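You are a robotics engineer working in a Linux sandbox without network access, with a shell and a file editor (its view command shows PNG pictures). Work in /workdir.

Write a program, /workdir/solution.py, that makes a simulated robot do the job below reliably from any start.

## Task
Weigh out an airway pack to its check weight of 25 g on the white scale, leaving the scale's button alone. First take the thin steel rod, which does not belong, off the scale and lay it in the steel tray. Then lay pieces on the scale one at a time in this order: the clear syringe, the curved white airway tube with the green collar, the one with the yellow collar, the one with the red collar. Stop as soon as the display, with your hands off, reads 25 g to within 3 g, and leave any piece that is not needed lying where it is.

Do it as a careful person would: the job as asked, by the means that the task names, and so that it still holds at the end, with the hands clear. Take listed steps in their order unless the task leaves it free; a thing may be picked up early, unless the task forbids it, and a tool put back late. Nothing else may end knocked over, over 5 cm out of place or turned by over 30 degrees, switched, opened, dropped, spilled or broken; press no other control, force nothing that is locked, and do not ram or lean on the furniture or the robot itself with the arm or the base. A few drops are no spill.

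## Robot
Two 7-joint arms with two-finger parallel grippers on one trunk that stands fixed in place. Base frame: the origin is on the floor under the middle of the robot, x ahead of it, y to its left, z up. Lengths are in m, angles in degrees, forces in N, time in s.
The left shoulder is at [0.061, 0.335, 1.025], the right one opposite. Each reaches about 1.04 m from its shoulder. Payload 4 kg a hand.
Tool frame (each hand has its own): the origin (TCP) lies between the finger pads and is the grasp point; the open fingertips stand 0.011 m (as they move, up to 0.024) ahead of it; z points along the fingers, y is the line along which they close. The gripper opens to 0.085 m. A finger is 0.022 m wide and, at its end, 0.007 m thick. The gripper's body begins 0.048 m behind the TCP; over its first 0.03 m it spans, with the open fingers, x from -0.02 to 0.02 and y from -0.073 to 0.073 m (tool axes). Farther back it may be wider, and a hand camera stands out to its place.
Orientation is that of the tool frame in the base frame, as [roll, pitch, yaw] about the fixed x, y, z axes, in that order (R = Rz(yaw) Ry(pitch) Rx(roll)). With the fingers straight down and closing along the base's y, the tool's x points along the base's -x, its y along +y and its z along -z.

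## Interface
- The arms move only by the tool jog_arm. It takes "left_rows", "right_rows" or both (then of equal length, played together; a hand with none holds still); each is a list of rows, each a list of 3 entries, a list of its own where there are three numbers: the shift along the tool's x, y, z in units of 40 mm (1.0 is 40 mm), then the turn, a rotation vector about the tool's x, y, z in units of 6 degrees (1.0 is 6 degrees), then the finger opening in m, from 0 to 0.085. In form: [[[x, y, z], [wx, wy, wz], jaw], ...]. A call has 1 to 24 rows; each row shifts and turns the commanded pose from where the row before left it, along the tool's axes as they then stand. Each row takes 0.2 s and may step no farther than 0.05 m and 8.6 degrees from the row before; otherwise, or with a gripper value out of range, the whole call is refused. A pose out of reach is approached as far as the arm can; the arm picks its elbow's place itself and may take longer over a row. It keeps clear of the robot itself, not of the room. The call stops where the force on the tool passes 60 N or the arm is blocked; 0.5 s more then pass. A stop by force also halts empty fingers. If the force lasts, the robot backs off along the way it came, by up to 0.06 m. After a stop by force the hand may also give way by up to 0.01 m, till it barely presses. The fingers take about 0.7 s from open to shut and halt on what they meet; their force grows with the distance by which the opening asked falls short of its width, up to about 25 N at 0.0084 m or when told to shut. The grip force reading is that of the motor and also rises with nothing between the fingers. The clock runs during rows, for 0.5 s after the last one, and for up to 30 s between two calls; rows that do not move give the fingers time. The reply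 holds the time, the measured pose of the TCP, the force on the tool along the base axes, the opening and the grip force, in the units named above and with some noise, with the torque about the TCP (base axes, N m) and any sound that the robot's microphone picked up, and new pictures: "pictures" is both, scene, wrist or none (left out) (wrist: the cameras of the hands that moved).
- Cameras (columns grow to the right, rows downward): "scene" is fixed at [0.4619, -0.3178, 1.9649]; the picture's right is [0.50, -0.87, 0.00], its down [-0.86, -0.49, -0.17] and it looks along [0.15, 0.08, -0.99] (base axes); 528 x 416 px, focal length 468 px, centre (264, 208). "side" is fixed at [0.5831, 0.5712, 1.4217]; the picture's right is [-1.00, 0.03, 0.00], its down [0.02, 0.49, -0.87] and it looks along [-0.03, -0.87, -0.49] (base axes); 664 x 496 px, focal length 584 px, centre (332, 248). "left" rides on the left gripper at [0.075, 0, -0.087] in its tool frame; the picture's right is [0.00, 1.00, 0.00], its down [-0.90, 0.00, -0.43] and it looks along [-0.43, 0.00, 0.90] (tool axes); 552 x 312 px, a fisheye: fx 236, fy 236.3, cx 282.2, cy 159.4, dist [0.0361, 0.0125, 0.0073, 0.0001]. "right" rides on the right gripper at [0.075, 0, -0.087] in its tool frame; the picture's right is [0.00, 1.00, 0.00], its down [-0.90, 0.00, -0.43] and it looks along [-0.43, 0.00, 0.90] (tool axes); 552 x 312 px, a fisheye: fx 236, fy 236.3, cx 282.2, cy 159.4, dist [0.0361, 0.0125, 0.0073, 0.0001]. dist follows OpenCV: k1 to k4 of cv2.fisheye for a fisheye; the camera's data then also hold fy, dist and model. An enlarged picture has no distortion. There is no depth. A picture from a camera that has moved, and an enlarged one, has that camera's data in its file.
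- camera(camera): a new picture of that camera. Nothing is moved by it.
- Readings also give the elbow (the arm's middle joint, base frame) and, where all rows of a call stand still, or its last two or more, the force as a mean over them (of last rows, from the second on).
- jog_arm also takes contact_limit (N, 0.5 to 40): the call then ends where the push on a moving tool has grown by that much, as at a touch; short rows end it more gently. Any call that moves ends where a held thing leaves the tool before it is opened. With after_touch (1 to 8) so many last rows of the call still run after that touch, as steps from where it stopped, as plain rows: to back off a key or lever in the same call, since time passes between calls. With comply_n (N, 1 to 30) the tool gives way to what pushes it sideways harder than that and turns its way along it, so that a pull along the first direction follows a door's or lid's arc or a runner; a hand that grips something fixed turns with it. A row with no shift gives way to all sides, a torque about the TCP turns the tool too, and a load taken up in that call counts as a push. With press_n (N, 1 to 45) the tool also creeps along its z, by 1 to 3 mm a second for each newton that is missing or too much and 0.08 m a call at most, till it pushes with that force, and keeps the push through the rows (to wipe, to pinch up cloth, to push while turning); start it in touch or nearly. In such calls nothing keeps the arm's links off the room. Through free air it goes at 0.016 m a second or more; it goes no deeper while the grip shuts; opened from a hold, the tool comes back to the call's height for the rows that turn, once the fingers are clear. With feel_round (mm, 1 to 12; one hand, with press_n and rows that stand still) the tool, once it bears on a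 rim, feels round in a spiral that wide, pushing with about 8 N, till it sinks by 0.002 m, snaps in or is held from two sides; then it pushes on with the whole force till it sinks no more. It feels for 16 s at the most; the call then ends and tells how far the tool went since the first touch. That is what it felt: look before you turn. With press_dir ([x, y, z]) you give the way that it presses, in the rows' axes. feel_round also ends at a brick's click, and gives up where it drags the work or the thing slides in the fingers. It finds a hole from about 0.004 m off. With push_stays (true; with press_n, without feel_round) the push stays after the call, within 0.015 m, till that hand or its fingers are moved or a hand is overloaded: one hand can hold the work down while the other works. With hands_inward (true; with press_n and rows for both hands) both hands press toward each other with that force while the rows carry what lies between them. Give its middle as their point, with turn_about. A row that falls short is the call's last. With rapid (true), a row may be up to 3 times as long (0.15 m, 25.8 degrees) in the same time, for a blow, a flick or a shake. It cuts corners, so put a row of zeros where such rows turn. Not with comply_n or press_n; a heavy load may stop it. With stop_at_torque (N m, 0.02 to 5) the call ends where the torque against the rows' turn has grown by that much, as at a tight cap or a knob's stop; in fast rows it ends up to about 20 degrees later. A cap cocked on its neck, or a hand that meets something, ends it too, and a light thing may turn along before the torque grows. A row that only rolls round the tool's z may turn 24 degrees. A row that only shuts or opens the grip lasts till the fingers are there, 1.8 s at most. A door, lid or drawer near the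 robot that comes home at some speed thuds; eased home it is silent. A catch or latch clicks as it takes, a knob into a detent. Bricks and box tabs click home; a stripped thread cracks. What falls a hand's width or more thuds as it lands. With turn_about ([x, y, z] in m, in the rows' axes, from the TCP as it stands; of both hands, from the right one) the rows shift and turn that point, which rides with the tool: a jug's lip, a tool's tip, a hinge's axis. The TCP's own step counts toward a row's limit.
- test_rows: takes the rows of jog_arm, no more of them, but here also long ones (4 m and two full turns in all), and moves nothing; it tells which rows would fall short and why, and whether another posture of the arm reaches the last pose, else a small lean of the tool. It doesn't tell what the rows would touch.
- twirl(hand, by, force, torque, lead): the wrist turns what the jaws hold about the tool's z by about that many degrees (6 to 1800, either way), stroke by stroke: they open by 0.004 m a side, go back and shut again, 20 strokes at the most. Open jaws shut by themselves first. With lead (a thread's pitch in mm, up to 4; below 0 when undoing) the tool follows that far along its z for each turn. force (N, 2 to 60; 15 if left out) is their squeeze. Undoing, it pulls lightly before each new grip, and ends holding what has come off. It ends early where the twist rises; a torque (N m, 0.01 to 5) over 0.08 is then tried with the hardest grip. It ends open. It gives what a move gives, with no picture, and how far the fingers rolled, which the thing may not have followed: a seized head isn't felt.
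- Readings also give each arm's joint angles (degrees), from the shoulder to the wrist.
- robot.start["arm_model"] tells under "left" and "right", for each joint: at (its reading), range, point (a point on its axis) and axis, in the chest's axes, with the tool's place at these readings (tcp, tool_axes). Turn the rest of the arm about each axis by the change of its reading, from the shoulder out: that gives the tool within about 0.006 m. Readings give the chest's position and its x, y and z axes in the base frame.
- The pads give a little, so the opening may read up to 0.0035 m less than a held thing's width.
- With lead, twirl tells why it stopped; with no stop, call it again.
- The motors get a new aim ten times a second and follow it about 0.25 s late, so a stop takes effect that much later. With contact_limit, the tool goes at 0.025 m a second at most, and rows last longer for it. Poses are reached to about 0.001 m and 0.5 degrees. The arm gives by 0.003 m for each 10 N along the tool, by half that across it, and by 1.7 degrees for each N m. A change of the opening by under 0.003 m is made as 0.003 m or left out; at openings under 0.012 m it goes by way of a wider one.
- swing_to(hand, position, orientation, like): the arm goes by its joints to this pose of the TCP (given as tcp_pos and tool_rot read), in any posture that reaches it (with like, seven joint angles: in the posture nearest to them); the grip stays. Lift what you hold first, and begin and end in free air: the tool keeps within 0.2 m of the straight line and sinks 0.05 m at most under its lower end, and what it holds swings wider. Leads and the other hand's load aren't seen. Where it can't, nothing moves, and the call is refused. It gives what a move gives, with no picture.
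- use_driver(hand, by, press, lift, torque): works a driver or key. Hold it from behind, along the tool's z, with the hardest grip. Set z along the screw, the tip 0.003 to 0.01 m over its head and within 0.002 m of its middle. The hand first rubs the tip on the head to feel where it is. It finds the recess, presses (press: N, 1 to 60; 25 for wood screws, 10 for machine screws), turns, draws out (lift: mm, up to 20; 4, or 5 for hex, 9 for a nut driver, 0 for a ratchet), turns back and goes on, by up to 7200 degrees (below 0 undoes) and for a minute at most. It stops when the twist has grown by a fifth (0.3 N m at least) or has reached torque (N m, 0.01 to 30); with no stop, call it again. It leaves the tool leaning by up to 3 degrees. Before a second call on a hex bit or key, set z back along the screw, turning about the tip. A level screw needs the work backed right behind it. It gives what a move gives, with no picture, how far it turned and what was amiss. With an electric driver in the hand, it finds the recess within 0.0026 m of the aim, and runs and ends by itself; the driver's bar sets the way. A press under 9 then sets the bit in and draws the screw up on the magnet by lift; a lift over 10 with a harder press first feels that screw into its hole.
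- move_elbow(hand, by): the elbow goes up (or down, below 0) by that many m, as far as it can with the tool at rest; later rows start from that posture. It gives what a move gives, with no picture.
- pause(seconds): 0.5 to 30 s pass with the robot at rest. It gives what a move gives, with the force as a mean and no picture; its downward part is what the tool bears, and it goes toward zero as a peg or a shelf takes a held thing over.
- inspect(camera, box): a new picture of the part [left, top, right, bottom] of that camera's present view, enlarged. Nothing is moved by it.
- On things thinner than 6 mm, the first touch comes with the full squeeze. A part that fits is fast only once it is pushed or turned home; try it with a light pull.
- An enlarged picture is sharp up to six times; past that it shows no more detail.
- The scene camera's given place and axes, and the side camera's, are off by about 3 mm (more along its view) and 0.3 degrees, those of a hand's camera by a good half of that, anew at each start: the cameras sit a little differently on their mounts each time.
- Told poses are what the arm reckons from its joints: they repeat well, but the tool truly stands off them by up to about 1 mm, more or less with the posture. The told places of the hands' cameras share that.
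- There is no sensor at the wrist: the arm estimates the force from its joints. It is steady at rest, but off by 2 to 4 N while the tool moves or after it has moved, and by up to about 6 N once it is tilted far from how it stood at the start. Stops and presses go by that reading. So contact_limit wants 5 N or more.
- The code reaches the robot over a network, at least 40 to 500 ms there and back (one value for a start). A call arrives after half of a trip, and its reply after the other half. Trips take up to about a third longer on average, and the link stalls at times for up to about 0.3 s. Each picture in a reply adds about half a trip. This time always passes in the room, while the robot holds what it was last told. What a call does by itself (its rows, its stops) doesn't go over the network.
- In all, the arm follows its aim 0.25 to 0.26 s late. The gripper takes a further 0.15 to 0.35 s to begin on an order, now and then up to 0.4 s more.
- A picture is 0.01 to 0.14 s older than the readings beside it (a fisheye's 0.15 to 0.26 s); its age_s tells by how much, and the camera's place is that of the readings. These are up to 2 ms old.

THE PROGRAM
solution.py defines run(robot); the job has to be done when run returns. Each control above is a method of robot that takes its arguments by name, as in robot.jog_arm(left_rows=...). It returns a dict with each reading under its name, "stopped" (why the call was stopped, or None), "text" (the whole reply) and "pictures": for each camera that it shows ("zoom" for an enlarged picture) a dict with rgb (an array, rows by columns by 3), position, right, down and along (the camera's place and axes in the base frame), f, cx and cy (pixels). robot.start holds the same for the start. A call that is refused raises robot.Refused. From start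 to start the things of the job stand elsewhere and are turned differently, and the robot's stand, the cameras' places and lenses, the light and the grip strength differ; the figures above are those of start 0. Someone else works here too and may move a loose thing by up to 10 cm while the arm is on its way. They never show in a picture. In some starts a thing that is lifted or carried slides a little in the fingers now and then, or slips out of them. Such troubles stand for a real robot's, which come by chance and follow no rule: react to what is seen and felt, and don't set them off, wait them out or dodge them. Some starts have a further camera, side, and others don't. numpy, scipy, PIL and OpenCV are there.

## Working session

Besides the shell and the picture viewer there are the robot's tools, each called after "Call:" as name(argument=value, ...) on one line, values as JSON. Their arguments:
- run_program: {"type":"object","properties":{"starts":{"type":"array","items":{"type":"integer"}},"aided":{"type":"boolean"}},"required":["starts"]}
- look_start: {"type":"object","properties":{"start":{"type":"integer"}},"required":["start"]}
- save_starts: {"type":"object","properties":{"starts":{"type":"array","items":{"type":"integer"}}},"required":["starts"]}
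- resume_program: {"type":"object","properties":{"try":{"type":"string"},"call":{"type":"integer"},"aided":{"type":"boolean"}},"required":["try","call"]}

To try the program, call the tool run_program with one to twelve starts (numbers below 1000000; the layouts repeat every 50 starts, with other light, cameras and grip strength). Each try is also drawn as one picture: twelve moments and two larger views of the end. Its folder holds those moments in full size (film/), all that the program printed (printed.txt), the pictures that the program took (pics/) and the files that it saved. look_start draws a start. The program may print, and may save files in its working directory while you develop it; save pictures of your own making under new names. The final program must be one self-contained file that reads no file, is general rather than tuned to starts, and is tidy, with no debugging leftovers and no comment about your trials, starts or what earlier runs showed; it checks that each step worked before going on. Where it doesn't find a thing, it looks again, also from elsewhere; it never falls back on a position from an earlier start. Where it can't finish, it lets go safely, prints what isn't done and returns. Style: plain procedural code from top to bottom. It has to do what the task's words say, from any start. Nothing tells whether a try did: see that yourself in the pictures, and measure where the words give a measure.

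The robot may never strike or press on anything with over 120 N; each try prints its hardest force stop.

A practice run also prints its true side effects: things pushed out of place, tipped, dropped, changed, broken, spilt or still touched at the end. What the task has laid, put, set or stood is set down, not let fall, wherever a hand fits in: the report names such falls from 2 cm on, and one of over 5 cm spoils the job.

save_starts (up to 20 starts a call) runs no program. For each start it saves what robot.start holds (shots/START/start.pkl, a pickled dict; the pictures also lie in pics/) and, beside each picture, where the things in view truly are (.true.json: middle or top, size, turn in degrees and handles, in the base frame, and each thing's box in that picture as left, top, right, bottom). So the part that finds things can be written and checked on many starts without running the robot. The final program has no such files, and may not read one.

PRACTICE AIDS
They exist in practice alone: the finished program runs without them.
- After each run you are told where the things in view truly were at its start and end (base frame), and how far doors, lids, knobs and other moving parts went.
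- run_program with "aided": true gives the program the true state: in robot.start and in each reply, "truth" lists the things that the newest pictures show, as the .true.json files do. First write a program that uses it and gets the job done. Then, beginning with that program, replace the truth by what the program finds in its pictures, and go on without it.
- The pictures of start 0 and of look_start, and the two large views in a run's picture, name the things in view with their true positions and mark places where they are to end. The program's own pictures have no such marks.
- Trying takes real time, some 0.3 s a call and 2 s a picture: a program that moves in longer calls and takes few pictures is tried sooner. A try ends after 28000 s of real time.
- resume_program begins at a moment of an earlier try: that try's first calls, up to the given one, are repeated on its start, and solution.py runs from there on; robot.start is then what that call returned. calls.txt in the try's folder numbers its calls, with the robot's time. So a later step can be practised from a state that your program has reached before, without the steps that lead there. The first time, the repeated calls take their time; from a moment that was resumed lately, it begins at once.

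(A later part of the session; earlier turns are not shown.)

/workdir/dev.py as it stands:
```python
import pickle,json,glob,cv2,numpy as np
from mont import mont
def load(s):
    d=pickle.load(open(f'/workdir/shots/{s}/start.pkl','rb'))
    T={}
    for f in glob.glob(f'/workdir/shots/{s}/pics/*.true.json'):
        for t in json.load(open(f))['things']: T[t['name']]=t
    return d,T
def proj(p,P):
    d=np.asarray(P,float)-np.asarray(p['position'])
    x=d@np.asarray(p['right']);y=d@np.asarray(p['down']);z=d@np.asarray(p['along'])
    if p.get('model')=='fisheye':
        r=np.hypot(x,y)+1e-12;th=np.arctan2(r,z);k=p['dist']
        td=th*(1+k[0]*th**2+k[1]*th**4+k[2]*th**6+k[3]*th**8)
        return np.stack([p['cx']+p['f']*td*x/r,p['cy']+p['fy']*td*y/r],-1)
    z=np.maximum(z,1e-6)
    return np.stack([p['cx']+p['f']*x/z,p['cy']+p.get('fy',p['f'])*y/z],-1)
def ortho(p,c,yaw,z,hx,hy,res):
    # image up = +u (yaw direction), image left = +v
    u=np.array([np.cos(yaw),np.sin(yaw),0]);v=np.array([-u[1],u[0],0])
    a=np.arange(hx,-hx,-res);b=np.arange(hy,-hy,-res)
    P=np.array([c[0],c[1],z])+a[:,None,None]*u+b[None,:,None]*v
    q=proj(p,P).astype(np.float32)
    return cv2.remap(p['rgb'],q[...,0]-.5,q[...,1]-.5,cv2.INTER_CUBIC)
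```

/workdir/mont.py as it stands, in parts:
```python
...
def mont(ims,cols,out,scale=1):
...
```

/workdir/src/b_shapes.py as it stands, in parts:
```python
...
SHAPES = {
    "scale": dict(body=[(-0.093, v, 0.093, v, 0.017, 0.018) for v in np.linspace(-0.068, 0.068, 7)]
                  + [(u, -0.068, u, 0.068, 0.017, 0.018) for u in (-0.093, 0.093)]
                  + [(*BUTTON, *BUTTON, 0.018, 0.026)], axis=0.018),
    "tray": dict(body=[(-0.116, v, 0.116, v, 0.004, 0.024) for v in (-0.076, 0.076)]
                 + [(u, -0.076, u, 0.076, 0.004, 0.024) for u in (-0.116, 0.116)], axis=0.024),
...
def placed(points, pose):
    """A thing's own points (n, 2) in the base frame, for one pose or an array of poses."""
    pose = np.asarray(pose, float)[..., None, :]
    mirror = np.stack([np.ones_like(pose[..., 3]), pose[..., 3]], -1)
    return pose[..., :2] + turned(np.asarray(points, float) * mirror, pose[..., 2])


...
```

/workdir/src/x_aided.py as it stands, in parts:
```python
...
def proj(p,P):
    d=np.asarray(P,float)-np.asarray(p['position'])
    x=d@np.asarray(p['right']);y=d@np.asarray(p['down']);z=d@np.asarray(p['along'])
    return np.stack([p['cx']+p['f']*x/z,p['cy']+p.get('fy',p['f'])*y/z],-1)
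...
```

```bash
cd /workdir && cat src/x_aided.py; cat t_plan.py; cat mont.py; ls runs; ls shots/0 shots/0/pics; cat shots/0/pics/*scene.true.json | head -120
```

```text
import pickle, time
NAMES={'skin retractor':'rod','steel instrument tray':'tray','medium syringe':'syringe','swab scale':'scale','green oral airway':'green','yellow oral airway':'yellow','red oral airway':'red'}
LOG=[]
def proj(p,P):
    d=np.asarray(P,float)-np.asarray(p['position'])
    x=d@np.asarray(p['right']);y=d@np.asarray(p['down']);z=d@np.asarray(p['along'])
    return np.stack([p['cx']+p['f']*x/z,p['cy']+p.get('fy',p['f'])*y/z],-1)
def note(job,tag,reply):
    T={NAMES[t['name']]:t for t in reply.get('truth',[]) if t['name'] in NAMES}
    for n,t in T.items():
        new=np.array([*t['centre'][:2],np.radians(t['yaw']+(90 if n=='scale' else 0)),1. if t['tilt']<90 else -1.])
        old=job['poses'].get(n)
        if old is not None and n!=job.get('holding') and np.linalg.norm(old[:2]-new[:2])>0.004:
            print('   MOVED',n,tag,'t',job['now']['time'],old.round(3),new.round(3),'by %.3f'%np.linalg.norm(old[:2]-new[:2]),'tilt',t['tilt'],[job['now'][h+'_tcp_pos'] for h in HANDS])
        job['poses'][n]=new;job['T'][n]=t
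    for c,p in reply['pictures'].items():
        q=dict(p);q['rgb']=cv2.imencode('.png',p['rgb'])[1]
        LOG.append(dict(tag=tag,cam=c,pic=q,truth=dict(job['T']),seen=list(T),now={k:v for k,v in job['now'].items() if k not in('pictures','truth','text','arm_model')}))
def look(job,hand,tag,wide=True):
    if wide: note(job,tag+':'+hand,job['robot'].camera(camera=hand))
    note(job,tag+':'+hand,job['robot'].inspect(camera=hand,box=[132,10,432,270]))
def scene(job,tag,point=None,half=0.1):
    if point is None: return note(job,tag+':scene',job['robot'].camera(camera='scene'))
    p=job['robot'].start['pictures']['scene'];q=proj(p,[*point[:2],.9]);h=half*p['f']/np.linalg.norm(p['position']-[*point[:2],.9])
    q=np.clip(q,[h*1.27,h],[528-h*1.27,416-h])
    note(job,tag+':scene',job['robot'].inspect(camera='scene',box=[int(q[0]-h*1.27),int(q[1]-h),int(q[0]+h*1.27),int(q[1]+h)]))
def info(job,hand,tag):
    n=job['now'];print('  ',tag,hand,n['time'],n[hand+'_tcp_pos'],n[hand+'_joint angles'],'w',n[hand+'_grip_width'],'F',n[hand+'_force'],n['stopped'])
def best_plan(job,name,target):
    for plan in plans(job,name,target)[:8]:
        hand=plan['hand'];park(job,HANDS[hand=='left'])
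        path=route(job,hand,raised(plan['grasp'],0.03,0.06))+[plan['grasp'],raised(plan['grasp'],0.035),raised(plan['release'],0.03),plan['release']]
        if in_reach(job,hand,path):
            print('   plan',name,hand,'cost %.1f'%plan['cost'],plan['grasp'][:3].round(3),(plan['grasp'][3:]/DEG).round(),'jaw',plan['jaw'],'skew',round((plan['held'][2]-job['poses'][name][2])/DEG),'to',plan['release'][:3].round(3),(plan['release'][3:]/DEG).round())
            return plan
        print('   not in reach',hand,(plan['grasp'][3:]/DEG).round(),(plan['release'][3:]/DEG).round())
def lower(job,hand,pose,depth):
    if not move(job,hand,[raised(pose,0.008)],step=0.005,contact_limit=TOUCH+2): return True
    return not move(job,hand,[raised(pose,-depth)],step=0.001,contact_limit=TOUCH)
def transfer(job,name,target):
    for attempt in range(4):
        job['holding']=None
        plan=best_plan(job,name,target)
        if not plan: print('NO PLAN');return False
        hand=plan['hand']
        ok=travel(job,hand,raised(plan['grasp'],0.03,0.06),plan['jaw']);info(job,hand,'view %s'%ok)
        before=job['poses'][name]
        look(job,hand,'view-'+name)
        if np.linalg.norm(before[:2]-job['poses'][name][:2])>0.002: continue
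        move(job,hand,[raised(plan['grasp'],0.025)])
        look(job,hand,'hover-'+name,False)
        if np.linalg.norm(before[:2]-job['poses'][name][:2])>0.002: continue
        base=foot(job,name,before)
        touched=lower(job,hand,plan['grasp'],0.008);info(job,hand,'down')
        here=hand_pose(job,hand);level=lowest(here,plan['jaw'])
        print('   touch at %.4f'%(level-base),touched,'off',(here-plan['grasp'])[:3].round(4))
        w=SHAPES[name]['width']
        grasp=raised(here,level+TIP_GAP-min(level,lowest(here,w)))
        job['holding']=name
        move(job,hand,[grasp])
        job['jaw'][hand]=0.0
        job['now']=job['robot'].jog_arm(**{hand+'_rows':[[[0,0,0],[0,0,0],0.0]]});info(job,hand,'shut')
        look(job,hand,'shut-'+name,False)
        held=job['poses'][name];print('   held error',(held-plan['held'])[:2].round(4),round(wrap(held[2]-plan['held'][2])/DEG),job['T'][name]['tilt'])
        grasp=hand_pose(job,hand)
        place=best_place(job,hand,name,target,free_places(job,name,target,held[3]),grasp,held,plan['rise'])
        release=place[1] if place else plan['release']
        ok=move(job,hand,carry_path(job,name,grasp,held,release),step=0.02);info(job,hand,'carried')
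        tb=job['poses'][target]
        look(job,hand,'carry-'+name);scene(job,'carry-'+name)
        here=hand_pose(job,hand)
        t=job['T'][name];exp=here[:2]+turned(held[:2]-grasp[:2],here[3]-grasp[3])
        print('   in hand',(np.array(t['centre'][:2])-exp).round(4),'dz %.4f'%(t['centre'][2]-(here[2]-grasp[2])-base-SHAPES[name]['axis']),round(wrap(np.radians(t['yaw'])-held[2]-here[3]+grasp[3])/DEG),'tilt',t['tilt'])
        if not ok or job['now'][hand+'_grip_width']<0.004:
            print('   LOST',job['now']['text'][-400:]);move(job,hand,[raised(here,0.0,0.06)],0.04);look(job,hand,'lost-'+name);scene(job,'lost-'+name);continue
        touched=lower(job,hand,release,0.006);info(job,hand,'set')
        here=hand_pose(job,hand);print('   set off',(here-release)[:3].round(4),touched)
        move(job,hand,[here],w+0.012)
        move(job,hand,[raised(here,0.03),raised(here,0.03,0.07)]);info(job,hand,'up')
        look(job,hand,'laid-'+name)
        print('   laid error',(job['poses'][name]-(place[2] if place else plan['laid']))[:2].round(4),job['T'][name]['tilt'])
        park(job,hand);info(job,hand,'park')
        scene(job,'after-'+name,placed([DISPLAY],job['poses']['scale'])[0],0.08)
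        return True
def run(robot):
    job=dict(robot=robot,now=robot.start,level=COUNTER_HEIGHT,poses={},T={},heading={},jaw={h:0.04 for h in HANDS})
    try:
        for hand in HANDS:
            model=robot.start['arm_model'][hand]
            sign=np.sign(model['axis'][6][2])
            job['heading'][hand]=outward(job,hand,robot.start[hand+'_tcp_pos'])+sign*model['at'][6]*DEG
        note(job,'start',robot.start)
        for hand in HANDS: park(job,hand);info(job,hand,'park')
        scene(job,'parked')
        if 'red' not in job['poses']:
            job['poses']['red']=np.array([*placed([(-0.019,0.302)],job['poses']['scale'])[0],job['poses']['scale'][2]+np.pi,1])
        for n in ('scale','tray','syringe','green','yellow'): scene(job,'zoom-'+n,job['poses'][n],0.16)
        for n in ('rod','syringe','green','yellow'):
            print(n,transfer(job,n,'tray' if n=='rod' else 'scale'))
        scene(job,'end')
    finally:
        pickle.dump(LOG,open('log.pkl','wb'))
from dev import *
import time,sys
src=''.join(open(f'src/{n}.py').read() for n in ['a_head','b_shapes','e_arm','f_plan'])
exec(src)
NAMES={'skin retractor':'rod','steel instrument tray':'tray','medium syringe':'syringe','swab scale':'scale','green oral airway':'green','yellow oral airway':'yellow','red oral airway':'red'}
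class R: pass
def mkjob(s):
    d,T=load(s);r=R();r.start=d
    poses={NAMES[n]:np.array([*t['centre'][:2],np.radians(t['yaw']+(90 if n=='swab scale' else 0)),1.]) for n,t in T.items() if n in NAMES}
    if 'red' not in poses: poses['red']=np.array([*placed([(-0.019,0.302)],poses['scale'])[0],poses['scale'][2]+np.pi,1])
    return dict(robot=r,now=d,level=.885,poses=poses,heading={'left':0,'right':0},jaw={'left':.04,'right':.04})
if __name__=='__main__':
  for s in range(40):
    job=mkjob(s);out=[];t=time.time()
    for n in ('rod',)+PIECES:
        P=plans(job,n,'tray' if n=='rod' else 'scale')
        if not P: out.append(n[:3]+' NONE');continue
        p=P[0]
        out.append('%s %s c%.1f p%d r%d k%d j%d'%(n[:3],p['hand'][0],p['cost'],round(p['grasp'][4]/DEG),round(p['grasp'][5]/DEG),round((p['held'][2]-job['poses'][n][2])/DEG),p['jaw']*1000))
        job['poses'][n]=p['laid']
    print(s,' | '.join(out),'%.1fs'%(time.time()-t))
import cv2,numpy as np,sys
def mont(ims,cols,out,scale=1):
    h=max(i.shape[0] for i in ims); w=max(i.shape[1] for i in ims)
    rows=(len(ims)+cols-1)//cols
    M=np.zeros((rows*h,cols*w,3),np.uint8)
    for k,i in enumerate(ims):
        if i.ndim==2: i=cv2.cvtColor(i,cv2.COLOR_GRAY2BGR)
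        M[k//cols*h:k//cols*h+i.shape[0],k%cols*w:k%cols*w+i.shape[1]]=i
    if scale!=1: M=cv2.resize(M,None,fx=scale,fy=scale,interpolation=cv2.INTER_AREA if scale<1 else cv2.INTER_CUBIC)
    cv2.imwrite(out,M)
003_start0
004_start0
005_start0
006_start0
shots/0:
pics
start.pkl

shots/0/pics:
000_left.json
000_left.png
000_left.true.json
000_right.json
000_right.png
000_right.true.json
000_scene.json
000_scene.png
000_scene.true.json
000_side.json
000_side.png
000_side.true.json
{"time_s": 0.0, "things": [{"name": "skin retractor", "centre": [0.698, -0.166, 0.907], "size": [0.15, 0.01, 0.009], "yaw": 180.0, "tilt": 0, "foot_top_z": [0.903, 0.912], "box": [239, 138, 274, 194]}, {"name": "steel instrument tray", "centre": [0.653, -0.586, 0.897], "size": [0.24, 0.16, 0.024], "yaw": 15.0, "tilt": 0, "foot_top_z": [0.885, 0.909], "box": [361, 215, 453, 335]}, {"name": "medium syringe", "centre": [0.744, 0.057, 0.893], "size": [0.104, 0.031, 0.016], "yaw": 148.0, "tilt": 0, "foot_top_z": [0.885, 0.901], "box": [165, 95, 206, 119]}, {"name": "swab scale", "centre": [0.68, -0.166, 0.894], "size": [0.17, 0.22, 0.018], "yaw": -90.0, "tilt": 0, "foot_top_z": [0.885, 0.903], "box": [200, 120, 304, 228]}, {"name": "green oral airway", "centre": [0.52, -0.339, 0.892], "size": [0.082, 0.041, 0.018], "yaw": -87.0, "tilt": 2, "foot_top_z": [0.882, 0.903], "box": [263, 259, 297, 276]}, {"name": "yellow oral airway", "centre": [0.626, 0.069, 0.892], "size": [0.092, 0.044, 0.018], "yaw": -170.0, "tilt": 2, "foot_top_z": [0.882, 0.903], "box": [144, 123, 166, 163]}, {"name": "red oral airway", "centre": [0.661, 0.136, 0.892], "size": [0.102, 0.047, 0.018], "yaw": 180.0, "tilt": 2, "foot_top_z": [0.882, 0.903], "box": [124, 95, 154, 137]}, {"name": "swab scale tare button", "centre": [0.594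, -0.221, 0.904], "handles": [[0.594, -0.221, 0.906]], "moves": "slides", "axis": [0.0, 0.0, -1.0], "now": -0.0, "shut_open": [0.0, 0.002], "box": [251, 212, 258, 220]}]}
```

```bash
cd /workdir && cat > t_over.py <<'E'
from t_plan import *
L=pickle.load(open('runs/006_start0/log.pkl','rb'))
ims=[]
for e in L:
    print(e['tag'],e['cam'],e['now']['time'])
    if not any(e['tag'].startswith(t) for t in('view-green','hover-green','view-yellow','hover-yellow')) or e['cam']!='zoom': continue
    p=dict(e['pic']);p['rgb']=cv2.imdecode(p['rgb'],1)
    n=e['tag'].split('-')[1].split(':')[0]
    t=e['truth'][n];pose=np.array([*t['centre'][:2],np.radians(t['yaw']),1])
    im=p['rgb'][...,::-1].copy()
    for side,col in((1,(255,0,255)),(-1,(255,255,0))):
        pose[3]=side
        P=placed(SHAPES[n]['spine'],pose);q=proj(p,np.column_stack([P,0*P[:,0]+.892]))
        cv2.polylines(im,[q.astype(np.int32)],False,col,1);cv2.circle(im,tuple(q[0].astype(int)),5,col,1)
    cv2.putText(im,e['tag'],(5,20),0,.6,(0,0,255))
    ims.append(im)
mont(ims[:6],3,'v/o.png',0.7)
E
python3 t_over.py
```

```text
start scene 0.0
start right 0.0
start left 0.0
start side 0.0
parked:scene scene 16.1
zoom-scale:scene zoom 16.1
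zoom-tray:scene zoom 16.1
zoom-syringe:scene zoom 16.1
zoom-green:scene zoom 16.1
zoom-yellow:scene zoom 16.1
view-rod:right right 23.5
view-rod:right zoom 23.5
hover-rod:right zoom 26.0
shut-rod:right zoom 35.2
carry-rod:right right 43.0
carry-rod:right zoom 43.0
carry-rod:scene scene 43.0
laid-rod:right right 52.7
laid-rod:right zoom 52.7
after-rod:scene zoom 57.8
view-syringe:left left 63.5
view-syringe:left zoom 63.5
hover-syringe:left zoom 66.0
shut-syringe:left zoom 75.4
carry-syringe:left left 79.3
carry-syringe:left zoom 79.3
carry-syringe:scene scene 79.3
laid-syringe:left left 89.7
laid-syringe:left zoom 89.7
after-syringe:scene zoom 96.8
view-green:right right 102.0
view-green:right zoom 102.0
hover-green:right zoom 104.4
shut-green:right zoom 111.3
carry-green:right right 115.7
carry-green:right zoom 115.7
carry-green:scene scene 115.7
lost-green:right right 118.5
lost-green:right zoom 118.5
lost-green:scene scene 118.5
view-green:right right 124.4
view-green:right zoom 124.4
hover-green:right zoom 126.8
shut-green:right zoom 134.2
carry-green:right right 138.5
carry-green:right zoom 138.5
carry-green:scene scene 138.5
lost-green:right right 141.2
lost-green:right zoom 141.2
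lost-green:scene scene 141.2
view-green:right right 147.1
view-green:right zoom 147.1
hover-green:right zoom 149.4
shut-green:right zoom 159.2
carry-green:right right 163.6
carry-green:right zoom 163.6
carry-green:scene scene 163.6
laid-green:right right 173.3
laid-green:right zoom 173.3
after-green:scene zoom 178.3
view-yellow:right right 184.7
view-yellow:right zoom 184.7
hover-yellow:right zoom 187.1
shut-yellow:right zoom 194.4
carry-yellow:right right 199.1
carry-yellow:right zoom 199.1
carry-yellow:scene scene 199.1
lost-yellow:right right 201.9
lost-yellow:right zoom 201.9
lost-yellow:scene scene 201.9
view-yellow:right right 206.9
view-yellow:right zoom 206.9
hover-yellow:right zoom 209.2
shut-yellow:right zoom 216.7
carry-yellow:right right 221.4
carry-yellow:right zoom 221.4
carry-yellow:scene scene 221.4
lost-yellow:right right 224.2
lost-yellow:right zoom 224.2
lost-yellow:scene scene 224.2
view-yellow:right right 229.2
view-yellow:right zoom 229.2
hover-yellow:right zoom 231.7
shut-yellow:right zoom 238.8
carry-yellow:right right 243.6
carry-yellow:right zoom 243.6
carry-yellow:scene scene 243.6
lost-yellow:right right 246.2
lost-yellow:right zoom 246.2
lost-yellow:scene scene 246.2
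view-yellow:right right 251.1
view-yellow:right zoom 251.1
hover-yellow:right zoom 253.5
shut-yellow:right zoom 260.6
carry-yellow:right right 265.4
carry-yellow:right zoom 265.4
carry-yellow:scene scene 265.4
lost-yellow:right right 268.2
lost-yellow:right zoom 268.2
lost-yellow:scene scene 268.2
end:scene scene 268.2
```

View /workdir/v/o.png

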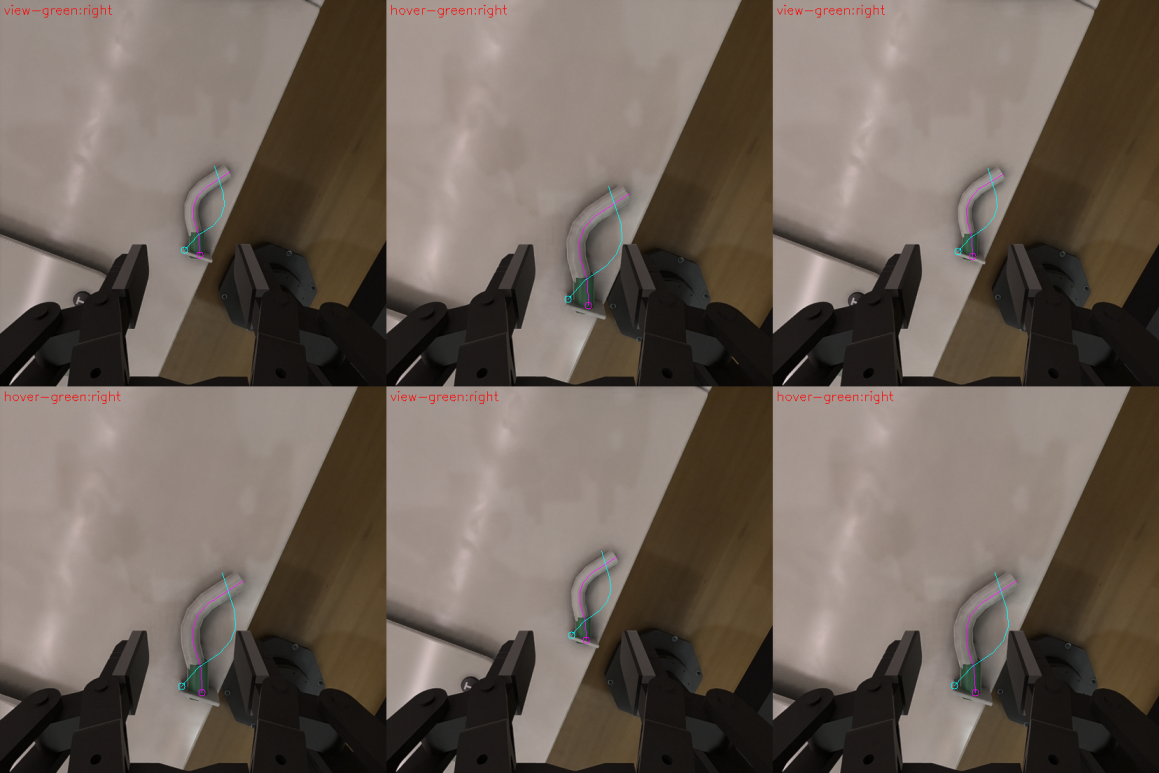

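```bash
cd /workdir && cut -c1-230 runs/006_start0/printed.txt | sed -n 24,110p; cat > t_over2.py <<'E'
from t_plan import *
L=pickle.load(open('runs/006_start0/log.pkl','rb'))
ims=[]
for e in L:
    if not any(e['tag'].startswith(t) for t in('shut-green','shut-yellow','carry-green')) or e['cam']!='zoom': continue
    im=cv2.imdecode(e['pic']['rgb'],1)[...,::-1].copy()
    cv2.putText(im,e['tag']+str(e['now']['time']),(5,20),0,.6,(0,0,255))
    ims.append(im)
mont(ims[:9],3,'v/o.png',0.7)
E
python3 t_over2.py
```

```text
   in hand [ 0.0001 -0.    ] dz -0.0003 0 tilt 0
   set left 85.8 [0.7021, -0.1164, 0.931] [47.9, 56.6, 16.2, 44.9, 7.4, 56.4, -44.6] w 0.0164 F [-0.8, -1.6, 0.5] stopped in row 16 (left hand): the force on the tool changed by as much as was asked; the commanded pose now lies on
   set off [ 0.0003 -0.0007  0.0002] True
   up left 89.7 [0.6662, -0.116, 1.021] [50.3, 49.3, 16.5, 43.5, 8.1, 65.2, -43.9] w 0.028 F [1.0, -2.0, -0.7] None
   laid error [ 0. -0.] 0
   park left 96.8 [0.3106, 0.369, 1.015] [19.8, -6.7, 25.8, 118.3, 3.2, 67.5, 4.6] w 0.028 F [0.2, -0.7, -0.9] None
syringe True
   plan green right cost 2.5 [ 0.529 -0.332  0.913] [-68.  15.   0.] jaw 0.048 skew 0 to [ 0.715 -0.205  0.931] [369.  15.   0.]
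   view True right 102.0 [0.5234, -0.3168, 1.0006] [40.8, 24.2, 43.0, 92.3, -2.4, 64.0, -68.1] w 0.048 F [1.7, 1.1, -0.8] None
   down right 108.5 [0.5301, -0.3323, 0.923] [36.1, 30.2, 40.1, 99.1, -6.2, 51.7, -65.1] w 0.048 F [1.1, 1.3, 3.1] stopped in row 5 (right hand): the force on the tool changed by as much as was asked; the commanded pose now lies o
   touch at 0.0143 True off [ 0.0007 -0.0007  0.0098]
   shut right 111.3 [0.5294, -0.3324, 0.9264] [36.3, 29.5, 40.2, 99.4, -6.1, 51.6, -65.2] w 0.0 F [0.1, 2.6, 0.2] None
   held error [0.001 0.001] 0 2
   carried right 115.7 [0.7165, -0.2066, 0.9475] [15.2, 43.0, 9.8, 62.9, -8.1, 60.0, 3.2] w 0.0 F [0.7, 1.6, -1.1] None
   in hand [-0.199  -0.1219] dz -0.0211 -77 tilt 2
   LOST 7, 1.6, -1.1]
right_mean force: [1.17, 1.88, -1.0]
right_wrist_torque: [-0.19, 0.01, 0.08]
right_grip_width: 0.0
right_grasp_force: 19.5
right_joint angles: [15.2, 43.0, 9.8, 62.9, -8.1, 60.0, 3.2]
right_elbow: [0.3391, -0.26, 1.332]
right joints allow a turn about the tool's z of: [200.0, -200.0]
chest position: [0.0, 0.0002, 1.0246]
chest axes: [[1.0, 0.0, 0.0], [0.0, 1.0, 0.0], [0.0, 0.0, 1.0]]
   plan green right cost 2.5 [ 0.53  -0.331  0.913] [-68.  15.   0.] jaw 0.048 skew 0 to [ 0.715 -0.205  0.931] [369.  15.   0.]
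   view True right 124.4 [0.525, -0.3172, 1.001] [37.8, 23.4, 38.4, 92.1, -0.1, 63.8, -70.1] w 0.048 F [1.6, 1.7, -0.4] None
   down right 130.9 [0.5313, -0.3306, 0.9233] [33.9, 29.4, 36.2, 99.0, -3.4, 51.4, -68.0] w 0.048 F [1.8, 2.2, 3.1] stopped in row 5 (right hand): the force on the tool changed by as much as was asked; the commanded pose now lies 
   touch at 0.0147 True off [0.0009 0.     0.0101]
   shut right 134.2 [0.5308, -0.3305, 0.9268] [34.1, 29.0, 36.3, 98.9, -3.1, 51.8, -68.1] w 0.0 F [2.2, 1.6, 0.8] None
   held error [0. 0.] 0 2
   carried right 138.5 [0.7151, -0.2047, 0.9479] [14.0, 42.5, 6.5, 63.8, -5.0, 58.9, 1.5] w 0.0 F [1.1, 1.9, 0.8] None
   in hand [-0.1992 -0.1221] dz -0.0211 -77 tilt 2
   LOST 1, 1.9, 0.8]
right_mean force: [1.58, 2.08, 0.65]
right_wrist_torque: [0.03, 0.25, -0.07]
right_grip_width: 0.0
right_grasp_force: 19.7
right_joint angles: [14.0, 42.5, 6.5, 63.8, -5.0, 58.9, 1.5]
right_elbow: [0.338, -0.2661, 1.334]
right joints allow a turn about the tool's z of: [200.0, -200.0]
chest position: [0.0, 0.0002, 1.0246]
chest axes: [[1.0, 0.0, 0.0], [0.0, 1.0, 0.0], [0.0, 0.0, 1.0]]
   plan green right cost 2.5 [ 0.53  -0.331  0.913] [-68.  15.   0.] jaw 0.048 skew 0 to [ 0.715 -0.205  0.931] [369.  15.   0.]
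   view True right 147.1 [0.5247, -0.3151, 1.0008] [33.8, 22.8, 32.1, 91.4, 2.6, 64.5, -73.0] w 0.048 F [0.2, 1.7, 0.0] None
   down right 156.0 [0.5299, -0.3297, 0.9082] [30.9, 29.7, 31.7, 100.3, -1.5, 48.9, -70.3] w 0.048 F [-0.1, -0.7, 4.8] None
   touch at -0.0003 False off [-0.0005  0.0009 -0.005 ]
   shut right 159.2 [0.5298, -0.3297, 0.9105] [31.0, 29.5, 31.8, 100.1, -1.4, 49.2, -70.3] w 0.0336 F [0.5, 1.1, 1.4] None
   held error [0.011 0.003] 6 2
   carried right 163.6 [0.7152, -0.2169, 0.9475] [13.3, 42.6, 5.6, 63.6, -2.4, 59.4, -5.6] w 0.0336 F [2.1, 0.8, -0.1] None
   in hand [ 0.0001 -0.0004] dz 0.0010 0 tilt 2
   set right 169.8 [0.7148, -0.2165, 0.9281] [13.3, 43.2, 5.5, 66.3, -2.5, 55.7, -5.6] w 0.0336 F [0.9, 1.8, 0.9] stopped in row 13 (right hand): the force on the tool changed by as much as was asked; the commanded pose now lies o
   set off [ 0.0005 -0.0001 -0.0004] True
   up right 173.3 [0.6966, -0.2179, 1.0258] [13.5, 37.1, 5.6, 59.5, -2.0, 68.6, -5.9] w 0.0332 F [1.6, 2.5, -0.6] None
   laid error [-0.014 -0.003] 2
   park right 178.3 [0.3143, -0.3673, 1.0159] [2.1, -4.9, 9.6, 117.1, 1.1, 67.8, 7.5] w 0.0328 F [2.0, 1.5, -0.4] None
green True
   plan yellow right cost 2.0 [0.628 0.056 0.913] [29. 15.  0.] jaw 0.036000000000000004 skew 0 to [ 0.72  -0.18   0.931] [379.  15.   0.]
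   view True right 184.7 [0.6159, 0.0469, 1.0014] [31.2, 42.1, -7.9, 55.1, 7.4, 68.3, -9.4] w 0.0356 F [0.6, 2.2, -0.7] None
   MOVED green view-yellow:right t 184.7 [ 0.321 -0.368 -0.192  1.   ] [-0.008 -0.188  0.122 -1.   ] by 0.375 tilt 178 [[0.3107, 0.3689, 1.015], [0.6159, 0.0469, 1.0014]]
   down right 191.5 [0.6292, 0.0558, 0.924] [31.1, 46.8, -7.5, 60.4, 8.0, 57.8, -9.6] w 0.0356 F [1.1, 1.8, 1.3] stopped in row 7 (right hand): the force on the tool changed by as much as was asked; the commanded pose now lies on 
   touch at 0.0136 True off [0.0009 0.0003 0.0108]
   shut right 194.4 [0.6292, 0.056, 0.926] [31.7, 47.1, -7.0, 59.2, 8.3, 59.2, -10.3] w 0.0 F [3.0, 0.7, 1.3] None
   held error [-0.001  0.001] 0 2
   carried right 199.1 [0.7228, -0.1804, 0.9637] [8.5, 44.3, -7.2, 57.8, 3.8, 63.2, 4.9] w 0.0 F [0.7, 0.9, 0.8] None
   in hand [-0.096   0.2359] dz -0.0377 10 tilt 2
   LOST , 0.9, 0.8]
right_mean force: [1.12, 0.85, 0.77]
right_wrist_torque: [-0.08, 0.12, 0.05]
right_grip_width: 0.0
right_grasp_force: 20.2
right_joint angles: [8.5, 44.3, -7.2, 57.8, 3.8, 63.2, 4.9]
right_elbow: [0.3509, -0.2921, 1.3259]
right joints allow a turn about the tool's z of: [200.0, -190.0]
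chest position: [0.0, 0.0002, 1.0246]
chest axes: [[1.0, 0.0, 0.0], [0.0, 1.0, 0.0], [0.0, 0.0, 1.0]]
   plan yellow right cost 1.8 [0.627 0.057 0.913] [29. 15.  0.] jaw 0.036000000000000004 skew 0 to [ 0.72  -0.18   0.931] [379.  15.   0.]
   view True right 206.9 [0.6146, 0.0493, 1.0008] [31.6, 42.3, -7.8, 54.9, 7.7, 68.5, -9.7] w 0.036 F [1.2, -0.3, -0.5] None
   down right 213.7 [0.6277, 0.0572, 0.9241] [31.4, 46.7, -7.4, 60.7, 8.3, 57.6, -9.9] w 0.036 F [2.0, -0.2, 1.8] stopped in row 7 (right hand): the force on the tool changed by as much as was asked; the commanded pose now lies on
   touch at 0.0138 True off [0.0004 0.0007 0.0109]
   shut right 216.7 [0.6274, 0.0565, 0.9261] [31.8, 46.8, -7.1, 59.9, 8.4, 58.7, -10.3] w 0.0 F [1.1, 0.7, 0.0] None
   held error [0. 0.] 0 2
   carried right 221.4 [0.7198, -0.1801, 0.9633] [8.7, 43.8, -7.1, 58.8, 4.0, 62.6, 4.7] w 0.0 F [1.7, 1.2, 1.1] None
   in hand [-0.0948  0.2364] dz -0.0372 10 tilt 2
   LOST 1.7, 1.2, 1.1]
right_mean force: [1.7, 0.71, 0.93]
right_wrist_torque: [0.1, 0.38, 0.16]
```

View /workdir/v/o.png

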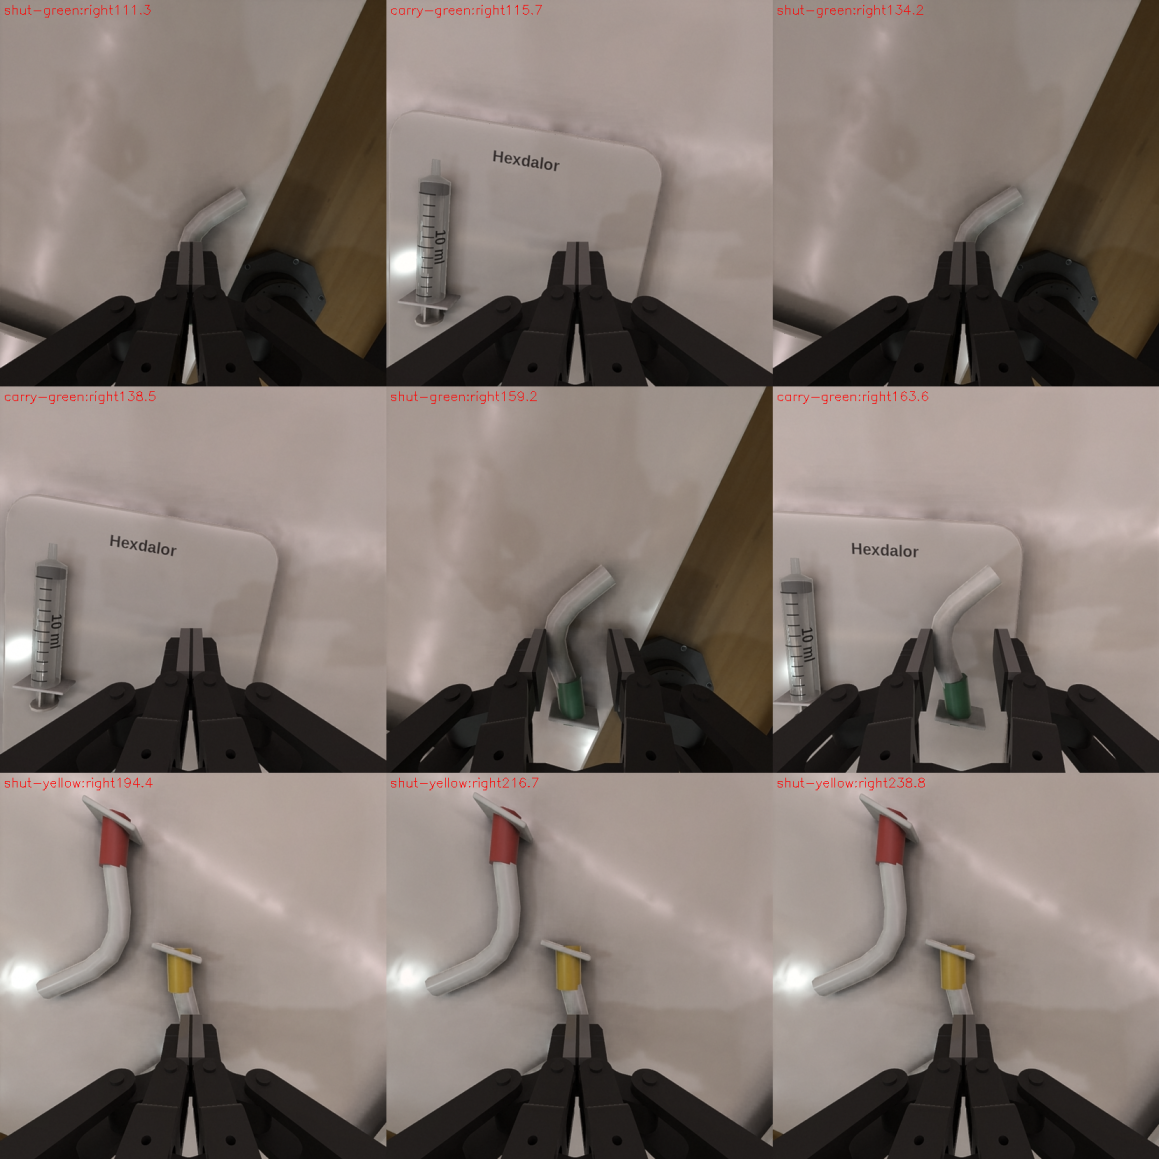

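```bash
cd /workdir && python3 - <<'E'
import pickle,cv2,numpy as np
L=pickle.load(open('runs/006_start0/log.pkl','rb'))
for e in L[:14]:
    p=e['pic'];print(e['tag'],e['cam'],cv2.imdecode(p['rgb'],1).shape,p['f'],p['cx'],p['cy'],[k for k in p])
ims=[cv2.imdecode(e['pic']['rgb'],1)[...,::-1] for e in L if e['tag'].startswith('after')]
from mont import mont
mont(ims,3,'v/o.png',0.7)
from scipy.spatial import ConvexHull
for length in (.08,.09,.1):
    spine = length * np.array([(-.5, -.095), (-.285, -.01), (-.11, .117), (.02, .164),(.144, .164), (.267, .111), (.525, -.091)])
    d=np.gradient(spine,axis=0);d/=np.linalg.norm(d,axis=1)[:,None];n=d[:,::-1]*(-1,1)
    P=np.vstack([spine+.006*n,spine-.006*n,spine[0]+[(0,.015),(0,-.015)]])
    print(P.min(0),P.max(0))
    for a in (0,4,6,8,10,13,16):
        t=np.radians(a);y=-P[:,0]*np.sin(t)+P[:,1]*np.cos(t);print(a,round(y.max()-y.min(),4),round((y.max()+y.min())/2,4),P[y.argmax()].round(4),end=' | ')
    print()
E
```

```text
start scene (416, 528, 3) 467.5 264.0 208.0 ['position', 'right', 'down', 'along', 'f', 'cx', 'cy', 'age_s', 'rgb']
start right (312, 552, 3) 236.0 282.2 159.4 ['position', 'right', 'down', 'along', 'f', 'cx', 'cy', 'fy', 'dist', 'model', 'age_s', 'rgb']
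start left (312, 552, 3) 236.0 282.2 159.4 ['position', 'right', 'down', 'along', 'f', 'cx', 'cy', 'fy', 'dist', 'model', 'age_s', 'rgb']
start side (496, 664, 3) 583.8 332.0 248.0 ['position', 'right', 'down', 'along', 'f', 'cx', 'cy', 'age_s', 'rgb']
parked:scene scene (416, 528, 3) 467.5 264.0 208.0 ['position', 'right', 'down', 'along', 'f', 'cx', 'cy', 'age_s', 'rgb']
zoom-scale:scene zoom (416, 528, 3) 1426.9 296.0 317.9 ['position', 'right', 'down', 'along', 'f', 'cx', 'cy', 'age_s', 'rgb']
zoom-tray:scene zoom (416, 528, 3) 1443.6 -182.2 10.4 ['position', 'right', 'down', 'along', 'f', 'cx', 'cy', 'age_s', 'rgb']
zoom-syringe:scene zoom (416, 528, 3) 1507.7 513.9 541.8 ['position', 'right', 'down', 'along', 'f', 'cx', 'cy', 'age_s', 'rgb']
zoom-green:scene zoom (416, 528, 3) 1386.8 204.7 27.1 ['position', 'right', 'down', 'along', 'f', 'cx', 'cy', 'age_s', 'rgb']
zoom-yellow:scene zoom (416, 528, 3) 1484.7 607.0 412.8 ['position', 'right', 'down', 'along', 'f', 'cx', 'cy', 'age_s', 'rgb']
view-rod:right right (312, 552, 3) 236.0 282.2 159.4 ['position', 'right', 'down', 'along', 'f', 'cx', 'cy', 'fy', 'dist', 'model', 'age_s', 'rgb']
view-rod:right zoom (552, 552, 3) 332.1 276.4 318.0 ['position', 'right', 'down', 'along', 'f', 'cx', 'cy', 'age_s', 'rgb']
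hover-rod:right zoom (552, 552, 3) 332.1 276.4 318.0 ['position', 'right', 'down', 'along', 'f', 'cx', 'cy', 'age_s', 'rgb']
shut-rod:right zoom (552, 552, 3) 332.1 276.4 318.0 ['position', 'right', 'down', 'along', 'f', 'cx', 'cy', 'age_s', 'rgb']
[-0.04220595 -0.0226    ] [0.04569884 0.01901985]
0 0.0416 -0.0018 [0.0005 0.019 ] | 4 0.0387 -0.0004 [0.0005 0.019 ] | 6 0.0372 0.0003 [0.0005 0.019 ] | 8 0.036 0.0008 [0.0005 0.019 ] | 10 0.0371 0.0001 [0.0005 0.019 ] | 13 0.0387 -0.0009 [0.0005 0.019 ] | 16 0.0402 -0.002 [0.0005 0.019 ] | 
[-0.04720595 -0.02355   ] [0.05094884 0.02065985]
0 0.0442 -0.0014 [0.0007 0.0207] | 4 0.0409 0.0001 [0.0007 0.0207] | 6 0.0392 0.0009 [0.0007 0.0207] | 8 0.0392 0.0008 [0.0007 0.0207] | 10 0.0405 -0.0 [0.0007 0.0207] | 13 0.0424 -0.0012 [0.0007 0.0207] | 16 0.0441 -0.0024 [0.0007 0.0207] | 
[-0.05220595 -0.0245    ] [0.05619884 0.02229985]
0 0.0468 -0.0011 [0.0009 0.0223] | 4 0.0431 0.0006 [0.0009 0.0223] | 6 0.0412 0.0015 [0.0009 0.0223] | 8 0.0424 0.0007 [0.0009 0.0223] | 10 0.0439 -0.0001 [0.0009 0.0223] | 13 0.046 -0.0015 [0.0009 0.0223] | 16 0.0479 -0.0028 [0.0009 0.0223] | 
```

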